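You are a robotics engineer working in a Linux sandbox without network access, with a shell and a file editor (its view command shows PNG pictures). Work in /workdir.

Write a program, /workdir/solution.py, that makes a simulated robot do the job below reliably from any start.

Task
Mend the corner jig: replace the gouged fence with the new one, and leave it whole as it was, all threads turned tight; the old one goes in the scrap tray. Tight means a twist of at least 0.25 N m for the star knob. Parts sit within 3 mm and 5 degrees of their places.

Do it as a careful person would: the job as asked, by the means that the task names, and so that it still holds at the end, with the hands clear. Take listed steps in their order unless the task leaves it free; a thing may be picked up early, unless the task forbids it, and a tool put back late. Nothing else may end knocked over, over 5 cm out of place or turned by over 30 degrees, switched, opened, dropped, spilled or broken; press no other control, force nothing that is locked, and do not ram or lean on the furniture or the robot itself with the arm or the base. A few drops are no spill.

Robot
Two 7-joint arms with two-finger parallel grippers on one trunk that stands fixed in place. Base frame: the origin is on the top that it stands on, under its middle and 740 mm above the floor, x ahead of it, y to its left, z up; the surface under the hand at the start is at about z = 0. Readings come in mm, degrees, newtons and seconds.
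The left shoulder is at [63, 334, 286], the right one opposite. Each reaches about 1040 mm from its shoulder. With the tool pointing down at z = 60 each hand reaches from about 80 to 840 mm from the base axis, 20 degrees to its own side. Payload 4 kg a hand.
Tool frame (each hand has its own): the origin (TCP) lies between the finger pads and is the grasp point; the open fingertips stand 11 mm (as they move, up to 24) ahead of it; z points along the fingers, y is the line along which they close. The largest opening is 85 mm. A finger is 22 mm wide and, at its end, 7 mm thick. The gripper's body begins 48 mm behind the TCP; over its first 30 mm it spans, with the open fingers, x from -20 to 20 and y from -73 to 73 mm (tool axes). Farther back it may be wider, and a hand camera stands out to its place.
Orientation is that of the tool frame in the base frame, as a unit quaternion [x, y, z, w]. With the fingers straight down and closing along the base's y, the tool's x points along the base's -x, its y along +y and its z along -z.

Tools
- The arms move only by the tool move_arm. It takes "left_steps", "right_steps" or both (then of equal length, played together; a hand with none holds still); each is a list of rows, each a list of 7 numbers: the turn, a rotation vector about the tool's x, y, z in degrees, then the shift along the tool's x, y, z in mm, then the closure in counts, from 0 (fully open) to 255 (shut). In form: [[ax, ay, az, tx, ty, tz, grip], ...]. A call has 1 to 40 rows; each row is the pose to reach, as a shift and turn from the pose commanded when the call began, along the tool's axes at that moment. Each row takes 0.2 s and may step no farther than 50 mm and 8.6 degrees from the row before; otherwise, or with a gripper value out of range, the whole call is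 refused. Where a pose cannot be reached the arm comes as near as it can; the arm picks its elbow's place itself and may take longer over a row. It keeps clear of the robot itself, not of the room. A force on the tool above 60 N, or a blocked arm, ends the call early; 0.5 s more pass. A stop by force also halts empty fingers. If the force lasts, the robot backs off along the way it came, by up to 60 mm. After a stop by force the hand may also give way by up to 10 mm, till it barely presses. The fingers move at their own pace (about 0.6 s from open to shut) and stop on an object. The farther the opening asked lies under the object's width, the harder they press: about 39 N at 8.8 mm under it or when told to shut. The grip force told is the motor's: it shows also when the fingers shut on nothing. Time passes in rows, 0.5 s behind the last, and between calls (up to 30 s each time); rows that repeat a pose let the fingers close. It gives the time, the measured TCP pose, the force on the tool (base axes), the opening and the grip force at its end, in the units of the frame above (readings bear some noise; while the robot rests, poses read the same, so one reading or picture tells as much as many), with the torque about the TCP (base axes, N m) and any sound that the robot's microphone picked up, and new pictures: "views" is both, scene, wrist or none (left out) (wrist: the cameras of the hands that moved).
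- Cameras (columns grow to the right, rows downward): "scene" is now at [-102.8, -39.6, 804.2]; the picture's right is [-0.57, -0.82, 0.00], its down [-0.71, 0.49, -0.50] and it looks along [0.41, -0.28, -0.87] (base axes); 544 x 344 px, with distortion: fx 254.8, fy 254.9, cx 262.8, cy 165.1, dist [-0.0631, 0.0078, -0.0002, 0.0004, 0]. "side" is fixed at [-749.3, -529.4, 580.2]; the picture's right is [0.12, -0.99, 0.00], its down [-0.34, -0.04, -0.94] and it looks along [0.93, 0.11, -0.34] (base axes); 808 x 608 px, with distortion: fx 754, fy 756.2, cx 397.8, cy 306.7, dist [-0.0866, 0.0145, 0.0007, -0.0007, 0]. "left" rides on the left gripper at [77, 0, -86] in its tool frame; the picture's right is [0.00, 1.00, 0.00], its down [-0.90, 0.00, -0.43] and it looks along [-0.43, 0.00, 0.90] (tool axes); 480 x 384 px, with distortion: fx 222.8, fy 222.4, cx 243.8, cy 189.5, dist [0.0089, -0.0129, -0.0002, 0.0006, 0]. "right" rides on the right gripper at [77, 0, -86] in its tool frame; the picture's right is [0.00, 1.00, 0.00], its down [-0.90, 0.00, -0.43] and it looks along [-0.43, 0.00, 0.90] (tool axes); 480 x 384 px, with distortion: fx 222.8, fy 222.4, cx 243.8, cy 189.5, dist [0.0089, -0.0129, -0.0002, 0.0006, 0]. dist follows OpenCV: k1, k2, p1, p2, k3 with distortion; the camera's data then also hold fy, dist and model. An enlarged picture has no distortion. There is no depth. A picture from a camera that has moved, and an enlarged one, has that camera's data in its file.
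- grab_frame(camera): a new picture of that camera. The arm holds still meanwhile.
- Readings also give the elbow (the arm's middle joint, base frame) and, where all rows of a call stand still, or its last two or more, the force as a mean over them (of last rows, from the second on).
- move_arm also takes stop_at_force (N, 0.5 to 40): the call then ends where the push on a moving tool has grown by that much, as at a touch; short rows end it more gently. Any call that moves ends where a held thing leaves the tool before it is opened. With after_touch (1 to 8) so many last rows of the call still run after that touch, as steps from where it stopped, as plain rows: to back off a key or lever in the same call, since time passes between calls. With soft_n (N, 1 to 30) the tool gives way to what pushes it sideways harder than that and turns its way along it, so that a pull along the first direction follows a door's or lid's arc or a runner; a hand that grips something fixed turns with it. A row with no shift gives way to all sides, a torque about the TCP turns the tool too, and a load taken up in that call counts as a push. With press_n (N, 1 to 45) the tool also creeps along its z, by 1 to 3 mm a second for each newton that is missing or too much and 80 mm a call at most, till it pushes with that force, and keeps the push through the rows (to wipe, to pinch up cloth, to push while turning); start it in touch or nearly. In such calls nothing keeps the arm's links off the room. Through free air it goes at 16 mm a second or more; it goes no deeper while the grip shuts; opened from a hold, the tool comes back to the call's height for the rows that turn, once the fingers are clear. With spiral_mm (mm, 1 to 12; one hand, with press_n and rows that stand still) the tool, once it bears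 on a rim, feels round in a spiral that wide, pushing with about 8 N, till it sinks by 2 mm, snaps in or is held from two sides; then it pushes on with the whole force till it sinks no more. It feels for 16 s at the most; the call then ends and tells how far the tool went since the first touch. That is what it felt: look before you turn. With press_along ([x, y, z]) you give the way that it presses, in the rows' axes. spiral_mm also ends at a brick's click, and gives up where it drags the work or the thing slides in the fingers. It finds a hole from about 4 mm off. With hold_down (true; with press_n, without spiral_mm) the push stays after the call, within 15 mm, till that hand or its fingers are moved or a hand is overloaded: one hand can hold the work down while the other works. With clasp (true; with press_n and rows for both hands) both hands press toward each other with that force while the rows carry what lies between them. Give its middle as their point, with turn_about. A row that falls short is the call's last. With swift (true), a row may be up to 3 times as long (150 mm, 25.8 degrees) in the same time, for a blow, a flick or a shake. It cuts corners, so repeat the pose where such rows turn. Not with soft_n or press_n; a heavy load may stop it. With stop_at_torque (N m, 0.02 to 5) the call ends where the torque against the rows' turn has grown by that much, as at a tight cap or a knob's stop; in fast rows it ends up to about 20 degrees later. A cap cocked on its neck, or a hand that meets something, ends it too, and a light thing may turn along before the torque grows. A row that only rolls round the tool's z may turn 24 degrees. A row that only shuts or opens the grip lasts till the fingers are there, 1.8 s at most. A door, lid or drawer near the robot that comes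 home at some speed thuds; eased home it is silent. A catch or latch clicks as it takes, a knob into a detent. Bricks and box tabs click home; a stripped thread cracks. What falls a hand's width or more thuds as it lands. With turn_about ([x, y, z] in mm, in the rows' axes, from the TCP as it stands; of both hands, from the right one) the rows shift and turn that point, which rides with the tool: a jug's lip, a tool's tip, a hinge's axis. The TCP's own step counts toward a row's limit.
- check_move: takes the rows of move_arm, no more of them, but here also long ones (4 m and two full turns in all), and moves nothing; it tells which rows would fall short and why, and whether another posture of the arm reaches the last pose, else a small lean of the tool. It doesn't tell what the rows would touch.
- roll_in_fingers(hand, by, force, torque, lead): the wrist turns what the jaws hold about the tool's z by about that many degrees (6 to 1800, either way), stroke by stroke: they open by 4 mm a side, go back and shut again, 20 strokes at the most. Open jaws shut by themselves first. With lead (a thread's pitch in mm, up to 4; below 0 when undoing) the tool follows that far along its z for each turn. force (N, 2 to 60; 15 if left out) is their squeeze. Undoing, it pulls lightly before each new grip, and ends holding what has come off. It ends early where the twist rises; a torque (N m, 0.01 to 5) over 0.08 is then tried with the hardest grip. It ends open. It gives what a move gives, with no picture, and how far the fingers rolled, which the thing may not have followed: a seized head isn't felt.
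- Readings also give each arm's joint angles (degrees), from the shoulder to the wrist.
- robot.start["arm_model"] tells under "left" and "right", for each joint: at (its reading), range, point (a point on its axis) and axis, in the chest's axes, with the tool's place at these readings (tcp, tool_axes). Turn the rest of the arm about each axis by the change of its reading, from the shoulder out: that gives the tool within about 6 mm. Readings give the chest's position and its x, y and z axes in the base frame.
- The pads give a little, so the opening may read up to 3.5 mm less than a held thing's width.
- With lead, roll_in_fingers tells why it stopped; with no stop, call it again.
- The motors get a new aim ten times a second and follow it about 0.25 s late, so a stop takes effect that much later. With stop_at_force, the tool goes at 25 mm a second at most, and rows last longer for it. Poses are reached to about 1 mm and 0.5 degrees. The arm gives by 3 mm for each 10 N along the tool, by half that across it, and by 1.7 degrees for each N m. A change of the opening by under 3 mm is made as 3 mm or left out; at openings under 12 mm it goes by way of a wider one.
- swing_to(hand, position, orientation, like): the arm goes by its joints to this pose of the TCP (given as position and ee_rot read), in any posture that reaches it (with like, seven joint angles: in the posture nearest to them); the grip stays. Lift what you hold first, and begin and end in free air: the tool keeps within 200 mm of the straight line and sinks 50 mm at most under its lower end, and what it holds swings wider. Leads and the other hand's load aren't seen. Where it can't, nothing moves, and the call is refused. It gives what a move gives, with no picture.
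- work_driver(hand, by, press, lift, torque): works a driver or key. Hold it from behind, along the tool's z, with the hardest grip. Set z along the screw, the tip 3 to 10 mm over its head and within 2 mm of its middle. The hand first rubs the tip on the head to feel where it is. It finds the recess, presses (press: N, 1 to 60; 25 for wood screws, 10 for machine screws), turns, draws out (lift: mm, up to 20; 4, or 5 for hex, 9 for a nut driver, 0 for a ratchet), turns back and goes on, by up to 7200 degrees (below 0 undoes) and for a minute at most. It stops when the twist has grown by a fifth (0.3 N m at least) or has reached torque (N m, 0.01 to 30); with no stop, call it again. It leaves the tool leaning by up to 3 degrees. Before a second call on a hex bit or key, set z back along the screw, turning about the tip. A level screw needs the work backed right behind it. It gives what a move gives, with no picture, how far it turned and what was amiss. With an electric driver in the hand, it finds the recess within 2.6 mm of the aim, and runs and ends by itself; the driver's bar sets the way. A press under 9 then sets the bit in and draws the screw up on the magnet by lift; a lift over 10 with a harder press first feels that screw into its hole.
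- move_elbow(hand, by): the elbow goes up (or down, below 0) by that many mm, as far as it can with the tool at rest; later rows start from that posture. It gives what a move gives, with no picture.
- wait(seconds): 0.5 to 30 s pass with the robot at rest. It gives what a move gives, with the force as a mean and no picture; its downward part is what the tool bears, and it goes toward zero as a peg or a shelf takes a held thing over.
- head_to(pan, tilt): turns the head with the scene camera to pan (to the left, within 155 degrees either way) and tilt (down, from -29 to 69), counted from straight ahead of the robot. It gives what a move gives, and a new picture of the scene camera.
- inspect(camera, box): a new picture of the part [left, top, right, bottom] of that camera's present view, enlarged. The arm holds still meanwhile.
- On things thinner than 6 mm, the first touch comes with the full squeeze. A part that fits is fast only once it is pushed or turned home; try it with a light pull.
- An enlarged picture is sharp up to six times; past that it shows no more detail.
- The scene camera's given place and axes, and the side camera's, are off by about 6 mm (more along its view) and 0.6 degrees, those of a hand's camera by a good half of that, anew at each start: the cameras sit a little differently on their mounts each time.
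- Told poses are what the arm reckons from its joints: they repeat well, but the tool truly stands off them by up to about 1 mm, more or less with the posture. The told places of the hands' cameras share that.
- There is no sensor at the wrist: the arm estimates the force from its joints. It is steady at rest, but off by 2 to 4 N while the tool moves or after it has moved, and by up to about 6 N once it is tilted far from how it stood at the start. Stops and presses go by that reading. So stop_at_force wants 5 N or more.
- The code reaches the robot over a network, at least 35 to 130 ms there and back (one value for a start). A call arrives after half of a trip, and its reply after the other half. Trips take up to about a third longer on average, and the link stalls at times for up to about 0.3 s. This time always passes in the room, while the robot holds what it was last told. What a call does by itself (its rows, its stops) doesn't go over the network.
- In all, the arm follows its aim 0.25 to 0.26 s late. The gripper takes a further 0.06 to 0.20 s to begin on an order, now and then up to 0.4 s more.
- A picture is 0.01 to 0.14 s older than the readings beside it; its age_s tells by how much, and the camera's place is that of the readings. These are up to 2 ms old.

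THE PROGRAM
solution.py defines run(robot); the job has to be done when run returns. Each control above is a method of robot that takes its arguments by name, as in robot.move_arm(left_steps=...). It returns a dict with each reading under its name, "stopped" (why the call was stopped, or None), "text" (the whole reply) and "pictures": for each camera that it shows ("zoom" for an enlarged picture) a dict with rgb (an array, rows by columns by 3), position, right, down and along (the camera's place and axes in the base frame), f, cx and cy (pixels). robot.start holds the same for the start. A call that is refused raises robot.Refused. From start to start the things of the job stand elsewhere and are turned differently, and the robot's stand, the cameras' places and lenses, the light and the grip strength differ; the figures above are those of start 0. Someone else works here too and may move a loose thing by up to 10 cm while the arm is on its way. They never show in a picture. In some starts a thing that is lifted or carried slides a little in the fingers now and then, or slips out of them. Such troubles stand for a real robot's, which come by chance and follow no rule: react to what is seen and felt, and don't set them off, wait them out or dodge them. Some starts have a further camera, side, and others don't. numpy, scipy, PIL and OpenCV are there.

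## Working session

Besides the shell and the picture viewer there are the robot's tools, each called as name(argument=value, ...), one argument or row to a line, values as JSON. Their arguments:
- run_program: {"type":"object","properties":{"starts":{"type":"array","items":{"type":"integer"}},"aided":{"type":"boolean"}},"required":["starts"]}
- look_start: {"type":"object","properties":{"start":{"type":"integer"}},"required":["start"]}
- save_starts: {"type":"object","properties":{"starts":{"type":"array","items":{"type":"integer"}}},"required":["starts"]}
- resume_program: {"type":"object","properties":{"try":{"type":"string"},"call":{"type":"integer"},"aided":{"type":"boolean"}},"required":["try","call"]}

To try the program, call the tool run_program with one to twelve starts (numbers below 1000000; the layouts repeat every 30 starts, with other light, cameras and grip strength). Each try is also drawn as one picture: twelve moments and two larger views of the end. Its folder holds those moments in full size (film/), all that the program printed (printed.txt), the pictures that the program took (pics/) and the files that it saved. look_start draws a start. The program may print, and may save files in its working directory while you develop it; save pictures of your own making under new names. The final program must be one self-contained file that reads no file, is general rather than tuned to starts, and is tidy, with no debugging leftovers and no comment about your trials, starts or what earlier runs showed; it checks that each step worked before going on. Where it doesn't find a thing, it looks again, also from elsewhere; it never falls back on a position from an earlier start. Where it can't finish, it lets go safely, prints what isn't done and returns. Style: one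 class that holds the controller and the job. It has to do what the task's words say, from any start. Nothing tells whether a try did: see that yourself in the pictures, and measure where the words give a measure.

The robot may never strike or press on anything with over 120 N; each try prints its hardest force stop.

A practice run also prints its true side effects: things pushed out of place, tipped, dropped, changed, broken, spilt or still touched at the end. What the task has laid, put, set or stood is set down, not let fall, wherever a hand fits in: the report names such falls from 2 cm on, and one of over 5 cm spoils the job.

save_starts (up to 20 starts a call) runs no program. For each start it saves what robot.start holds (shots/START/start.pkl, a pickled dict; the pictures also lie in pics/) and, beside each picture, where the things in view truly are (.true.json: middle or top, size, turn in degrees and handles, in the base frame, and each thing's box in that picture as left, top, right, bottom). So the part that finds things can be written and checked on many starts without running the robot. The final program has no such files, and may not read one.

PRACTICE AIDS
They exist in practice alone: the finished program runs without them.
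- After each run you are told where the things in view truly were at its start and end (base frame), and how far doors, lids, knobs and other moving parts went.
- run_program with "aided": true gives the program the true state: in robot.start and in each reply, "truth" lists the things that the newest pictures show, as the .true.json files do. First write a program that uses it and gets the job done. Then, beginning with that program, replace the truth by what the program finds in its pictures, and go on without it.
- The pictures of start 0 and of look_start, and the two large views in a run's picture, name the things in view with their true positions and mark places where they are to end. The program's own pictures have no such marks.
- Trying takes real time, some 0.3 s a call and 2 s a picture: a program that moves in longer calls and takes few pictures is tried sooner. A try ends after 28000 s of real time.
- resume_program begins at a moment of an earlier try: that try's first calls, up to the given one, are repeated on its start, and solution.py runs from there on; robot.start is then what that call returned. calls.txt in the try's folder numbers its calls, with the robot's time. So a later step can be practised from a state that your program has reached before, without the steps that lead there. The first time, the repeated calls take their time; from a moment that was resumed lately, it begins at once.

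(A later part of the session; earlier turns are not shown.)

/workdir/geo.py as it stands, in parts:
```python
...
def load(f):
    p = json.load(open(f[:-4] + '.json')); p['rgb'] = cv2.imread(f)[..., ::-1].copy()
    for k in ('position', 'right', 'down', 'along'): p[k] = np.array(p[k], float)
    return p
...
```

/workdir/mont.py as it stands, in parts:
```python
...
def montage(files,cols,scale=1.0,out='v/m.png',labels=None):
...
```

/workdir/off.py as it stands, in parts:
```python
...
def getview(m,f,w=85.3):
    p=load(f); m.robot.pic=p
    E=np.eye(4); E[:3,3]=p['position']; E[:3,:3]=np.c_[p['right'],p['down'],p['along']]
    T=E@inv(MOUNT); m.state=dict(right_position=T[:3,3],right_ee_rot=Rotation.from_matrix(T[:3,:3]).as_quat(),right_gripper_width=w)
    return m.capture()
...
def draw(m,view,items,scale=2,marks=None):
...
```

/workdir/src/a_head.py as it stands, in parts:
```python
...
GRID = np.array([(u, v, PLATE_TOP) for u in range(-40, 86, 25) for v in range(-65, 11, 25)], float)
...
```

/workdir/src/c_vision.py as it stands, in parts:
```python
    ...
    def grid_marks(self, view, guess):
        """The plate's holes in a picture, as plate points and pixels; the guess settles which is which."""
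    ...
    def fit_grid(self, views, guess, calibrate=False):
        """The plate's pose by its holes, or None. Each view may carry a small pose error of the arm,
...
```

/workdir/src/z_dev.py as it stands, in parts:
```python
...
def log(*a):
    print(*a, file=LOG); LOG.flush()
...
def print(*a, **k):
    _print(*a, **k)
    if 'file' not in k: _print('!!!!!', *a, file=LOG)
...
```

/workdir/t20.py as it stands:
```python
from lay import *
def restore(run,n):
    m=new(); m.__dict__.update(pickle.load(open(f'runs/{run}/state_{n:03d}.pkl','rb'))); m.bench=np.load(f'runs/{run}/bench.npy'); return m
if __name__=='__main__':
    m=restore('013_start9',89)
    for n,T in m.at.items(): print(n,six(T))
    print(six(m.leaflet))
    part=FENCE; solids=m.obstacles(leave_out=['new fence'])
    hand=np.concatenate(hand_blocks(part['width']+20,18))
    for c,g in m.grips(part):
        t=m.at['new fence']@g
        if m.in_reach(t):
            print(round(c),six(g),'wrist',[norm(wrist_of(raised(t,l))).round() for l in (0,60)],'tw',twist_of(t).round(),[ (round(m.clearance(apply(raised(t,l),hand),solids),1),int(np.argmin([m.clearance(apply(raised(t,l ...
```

resume_program(
  try="runs/013_start8",
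  call=122,
)

```text
start 8: the program ran to its end; ended at 606 s after 15 calls; force stops 0; side effects: none; picture: runs/016_start8/film.png
truly, at the start (base frame, mm): new fence middle [260.0, -311.0, 9.0], turned -119.0 degrees; clamp bar middle [427.0, -437.0, 40.0], turned -45.0 degrees; star knob middle [505.0, -450.0, 59.0], turned -45.0 degrees; star knob middle [349.0, -418.0, 59.0], turned -45.0 degrees; gouged fence middle [428.0, -452.0, 26.0], turned -45.0 degrees; scrap tray top [644.0, -643.0, 4.0], turned -45.0 degrees; jig plate middle [432.0, -459.0, 26.0], turned -45.0 degrees; jig leaflet middle [561.0, -191.0, 133.0], turned -53.0 degrees; scrap tray middle [644.0, -643.0, 18.0], turned -45.0 degrees
truly, at the end (base frame, mm): new fence middle [236.0, -263.0, 9.0], turned -128.0 degrees; clamp bar middle [358.0, -546.0, 5.0], turned 100.0 degrees; star knob middle [462.0, -572.0, 31.0], turned 135.0 degrees; star knob middle [507.0, -526.0, 31.0], turned -165.0 degrees; gouged fence middle [642.0, -650.0, 13.0], turned -46.0 degrees; scrap tray top [644.0, -643.0, 4.0], turned -45.0 degrees; jig plate middle [432.0, -459.0, 26.0], turned -45.0 degrees; jig leaflet middle [561.0, -191.0, 133.0], turned -53.0 degrees
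```

```bash
cd /workdir && cat $(ls -d runs/* | tail -1)/log.txt | cut -c1-330
```

```text
[150.2, -47.2, 104.4, 133.4, 54.5, 63.0, -32.0] [330.9, -470.0, 575.9]
#1 t583 move   {'by': 200} -> [ 293.3 -264.7   89.6] h-127.7 l11.8 F [0.0, 0.2, -1.0] w 85.3 J [167 139 133  -4]  right hand out of reach, approached as far as the arm can=row 1
    [167.3, -27.4, 139.1, 133.1, 34.6, 42.4, -3.5] [248.9, -356.1, 661.1] 661.1]
right hand out of reach, approached as far as the arm can: row 1
chest position: [0.1, -0.1, 285.8]
chest axes: [[1.0, 0.0, 0.0], [0.0, 1.0, 0.0], [0.0, 0.0, 1.0]]
head pan, tilt: [-34.6, 56.3]
#2 t584 move   {'by': 200} -> [ 293.3 -264.9   89.5] h-127.8 l11.8 F [1.2, -0.3, -0.8] w 85.3 J [172 146 133   1]  right hand out of reach, approached as far as the arm can=row 1
    [171.9, -25.7, 145.7, 133.0, 30.7, 40.6, 1.4] [240.0, -338.0, 666.1] 666.1]
right hand out of reach, approached as far as the arm can: row 1
chest position: [0.1, -0.1, 285.8]
chest axes: [[1.0, 0.0, 0.0], [0.0, 1.0, 0.0], [0.0, 0.0, 1.0]]
head pan, tilt: [-34.6, 56.3]
#3 t586 move 3x [ -0.    0.   -0.  -12.3  -0.2 -58.7   1. ]  -> [ 293.5 -264.3  149.9] h-127.7 l11.7 F [0.2, 0.1, -1.1] w 85.3 J [156 127 129   6] 
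    [156.0, -19.1, 126.9, 128.7, 24.7, 53.5, 6.1] [186.9, -369.9, 684.9]
#4 t587 move 4x [ -0.   -0.    0.  -12.2  -0.1 -58.8   1. ]  -> [ 293.5 -264.3  209.8] h-127.7 l11.7 F [0.5, -1.9, -0.4] w 85.3 J [146 119 123  18] 
    [145.6, -10.0, 119.4, 122.6, 15.1, 64.1, 17.7] [123.9, -355.8, 701.0]
#5 t588 move   {'by': 200} -> [ 293.2 -264.8  209.5] h-127.7 l11.8 F [-0.3, -1.1, -0.4] w 85.3 J [146 120 123  18]  right hand out of reach, approached as far as the arm can=row 1
    [145.6, -10.0, 119.5, 122.7, 15.2, 64.2, 17.7] [123.9, -355.8, 701.0] 701.0]
right hand out of reach, approached as far as the arm can: row 1
chest position: [0.1, -0.1, 285.8]
chest axes: [[1.0, 0.0, 0.0], [0.0, 1.0, 0.0], [0.0, 0.0, 1.0]]
head pan, tilt: [-34.6, 56.3]
#6 t590 move 6x [  -0.   -0. -100.    0.    0.    0.    1.]  -> [ 293.9 -264.6  209.7] h-27.3 l11.7 F [-0.1, -1.1, -1.1] w 85.3 J [135  84 123  84] 
    [135.0, -35.1, 84.5, 122.7, 34.9, 77.8, 84.3] [236.0, -489.9, 634.1]
#7 t592 move   {'by': 200} -> [ 293.5 -264.5  209.7] h-27.6 l11.8 F [-0.2, -1.6, -1.3] w 85.3 J [146 119 123 117]  right hand out of reach, approached as far as the arm can=row 1
    [145.6, -10.2, 119.1, 122.6, 15.4, 64.3, 117.1] [125.1, -356.9, 701.0] 701.0]
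right hand out of reach, approached as far as the arm can: row 1
chest position: [0.1, -0.1, 285.8]
chest axes: [[1.0, 0.0, 0.0], [0.0, 1.0, 0.0], [0.0, 0.0, 1.0]]
head pan, tilt: [-34.6, 56.3]
#8 t594 move 7x [ -0.   -0.   -0.   -4.3  24.2 117.5   1. ]  -> [ 293.2 -264.9   90.1] h-27.6 l12.0 F [-0.8, -0.1, -1.0] w 85.3 J [163 132 133  91] 
    [162.9, -29.8, 132.0, 133.1, 38.6, 45.1, 90.9] [261.2, -375.0, 652.9]
#9 t595 move   {'by': 200} -> [ 293.2 -264.6   90. ] h-27.7 l11.9 F [1.0, 0.9, 0.5] w 85.3 J [175 150 133 104]  right hand out of reach, approached as far as the arm can=row 1
    [175.1, -24.8, 150.0, 132.8, 28.2, 39.8, 104.1] [233.9, -328.1, 669.0] 669.0]
right hand out of reach, approached as far as the arm can: row 1
chest position: [0.1, -0.1, 285.8]
chest axes: [[1.0, 0.0, 0.0], [0.0, 1.0, 0.0], [0.0, 0.0, 1.0]]
head pan, tilt: [-34.6, 56.3]
#10 t599 move 9x [  0.   0. 170.   0.   0.   0.   1.]  -> [ 293.5 -264.4   89.6] h162.4 l12.1 F [0.3, -0.6, -1.2] w 85.3 J [176 151 133 -66] 
    [176.2, -24.8, 151.2, 132.7, 27.8, 39.7, -65.5] [234.1, -324.0, 669.0]
#11 t600 move   {'by': 200} -> [ 293.4 -264.6   89.5] h162.7 l12.1 F [0.4, -0.6, -1.2] w 85.3 J [176 151 133 -65]  right hand out of reach, approached as far as the arm can=row 1
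    [176.1, -24.8, 151.1, 132.7, 27.8, 39.7, -65.3] [234.1, -324.0, 669.0] 669.0]
right hand out of reach, approached as far as the arm can: row 1
chest position: [0.1, -0.1, 285.8]
chest axes: [[1.0, 0.0, 0.0], [0.0, 1.0, 0.0], [0.0, 0.0, 1.0]]
head pan, tilt: [-34.6, 56.3]
#12 t602 move 7x [   0.     0.    -0.    -8.6   23.6 -117.3    1. ]  -> [ 293.2 -265.   209.9] h162.7 l12.0 F [0.8, 0.5, -2.6] w 85.3 J [147 121 123 -52] 
    [146.9, -9.6, 120.9, 122.6, 15.0, 64.2, -52.0] [121.9, -352.8, 702.0]
#13 t603 move   {'by': 200} -> [ 293.  -265.1  209.4] h162.7 l12.0 F [0.8, -0.1, -2.5] w 85.3 J [147 121 123 -52]  right hand out of reach, approached as far as the arm can=row 1
    [147.1, -9.8, 121.0, 122.6, 15.1, 64.3, -52.2] [124.0, -353.0, 701.1] 701.1]
right hand out of reach, approached as far as the arm can: row 1
chest position: [0.1, -0.1, 285.8]
chest axes: [[1.0, 0.0, 0.0], [0.0, 1.0, 0.0], [0.0, 0.0, 1.0]]
head pan, tilt: [-34.6, 56.3]
#14 t604 move 6x [ -0.   -0.    0.    8.7 -23.3 117.4   1. ]  -> [ 293.3 -265.    89. ] h162.7 l12.0 F [-0.3, -0.7, -1.2] w 85.3 J [163 133 133 -79] 
    [163.3, -29.9, 132.6, 133.1, 38.6, 44.9, -78.7] [262.1, -374.0, 652.9]
#15 t606 move   {'by': 200} -> [ 293.2 -265.1   89.9] h162.7 l12.0 F [-0.6, -0.1, 0.2] w 85.3 J [175 150 133 -66]  right hand out of reach, approached as far as the arm can=row 1
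    [174.8, -25.0, 149.5, 132.8, 28.7, 40.0, -66.2] [235.0, -328.9, 668.9] 668.9]
right hand out of reach, approached as far as the arm can: row 1
chest position: [0.1, -0.1, 285.8]
chest axes: [[1.0, 0.0, 0.0], [0.0, 1.0, 0.0], [0.0, 0.0, 1.0]]
head pan, tilt: [-34.6, 56.3]
```

```bash
cd /workdir && for s in 0 10 11; do grep -B6 'plate was not seen' runs/013_start$s/log.txt | grep '^#' | cut -c1-60; done; cat > t21.py <<'E'
from t20 import *
def pic_of(run,call):
    """the picture file of a call"""
    t=float([l for l in open(f'runs/{run}/calls.txt') if l.split()[0]==str(call)][0].split()[1])
    fs=sorted(glob.glob(f'runs/{run}/pics/*_right.json'))
    return min(fs,key=lambda f:abs(json.load(open(f)).get('time_s',json.load(open(f)).get('time',0))-t))[:-4]+'png'
if __name__=='__main__':
    print(open(glob.glob('runs/013_start0/pics/005_right.json')[0]).read()[:600])
    print(sorted(glob.glob('runs/013_start0/pics/*_right.png'))[-14:])
    print([l for l in open('runs/013_start0/calls.txt') if 'grab' in l][-14:])
E
python3 t21.py
```

```text
#162 t615 move 9x [   0.2   -0.2   -0.1   93.5   88.8 -155.9
#163 grab_frame
#164 t618 move 12x [ -0.1  -0.4 -80.1   5.8   5.3  -0.8 255.
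#165 grab_frame
#144 t619 move 8x [   0.    -0.5   -0.2   94.3   87.8 -147.3
#145 grab_frame
#146 t622 move 12x [  0.2   0.2 -80.2   5.    6.4   0.7 255.
#147 grab_frame
#155 t629 move 8x [  -0.1    0.    -0.    93.2   87.6 -147.9
#156 grab_frame
#157 t632 move 12x [ -0.1  -0.  -80.    5.4   6.6   0.5 255.
#158 grab_frame
{"position": [368.8, -640.2, 415.8], "right": [-0.8205, 0.5718, 0.003], "down": [0.5162, 0.7384, 0.434], "along": [0.2458, 0.3576, -0.901], "f": 222.8, "cx": 243.8, "cy": 189.5, "fy": 222.4, "dist": [0.0089, -0.0129, -0.0002, 0.0006, 0], "model": "radial", "age_s": 0.054}
['runs/013_start0/pics/153_right.png', 'runs/013_start0/pics/158_right.png', 'runs/013_start0/pics/162_right.png', 'runs/013_start0/pics/165_right.png', 'runs/013_start0/pics/174_right.png', 'runs/013_start0/pics/179_right.png', 'runs/013_start0/pics/181_right.png', 'runs/013_start0/pics/183_right.png', 'runs/013_start0/pics/185_right.png', 'runs/013_start0/pics/187_right.png', 'runs/013_start0/pics/196_right.png', 'runs/013_start0/pics/200_right.png', 'runs/013_start0/pics/203_right.png', 'runs/013_start0/pics/211_right.png']
['134 576.9 s grab_frame\n', '139 582.5 s grab_frame\n', '143 591.1 s grab_frame\n', '146 594.6 s grab_frame\n', '154 605.2 s grab_frame\n', '159 610.7 s grab_frame\n', '161 612.1 s grab_frame\n', '163 615.2 s grab_frame\n', '165 618.3 s grab_frame\n', '167 621.6 s grab_frame\n', '175 631.1 s grab_frame\n', '179 639.7 s grab_frame\n', '182 645.7 s grab_frame\n', '190 656.3 s grab_frame\n']
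```

```bash
cd /workdir && df -h . | tail -1; cat > t21.py <<'E'
from t20 import *
import re
def pic_of(run,call):
    calls=[int(l.split()[0]) for l in open(f'runs/{run}/calls.txt') if 'grab' in l]
    fs=[f for f in sorted(glob.glob(f'runs/{run}/pics/*_right.png')) if not f.endswith('000_right.png')]
    return fs[len(fs)-len(calls)+calls.index(call)]
def width_at(run,call):
    w=85
    for l in open(f'runs/{run}/log.txt'):
        mm=re.match(r'#(\d+) .* w ([\d.]+) ',l)
        if mm and int(mm.group(1))<=call: w=float(mm.group(2))
    return w
def state_before(run,call):
    return restore(run,max(n for n in [int(f[-7:-4]) for f in glob.glob(f'runs/{run}/state_*.pkl')] if n<call))
def view_at(m,run,call): return getview(m,pic_of(run,call),width_at(run,call))
if __name__=='__main__':
    ims=[]
    for run,call in [('013_start0',161),('013_start0',163),('013_start10',143),('013_start11',154)]:
        m=state_before(run,call); v=view_at(m,run,call)
        h,p=m.grid_marks(v,m.at['plate']); print(len(h), m.fit_grid([v],m.at['plate']) is not None)
        im=draw(m,v,[(GRID,m.at['plate'])],2,p); im[cv2.resize(v['clear'],None,fx=2,fy=2)<0.5]//=2
        ims.append(im)
    montage(ims,2,0.8,'v/m.png')
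E
python3 t21.py
```

```text
/dev/vda        252G  2.0G   80G   3% /
19 True
0 False
21 True
21 True
```

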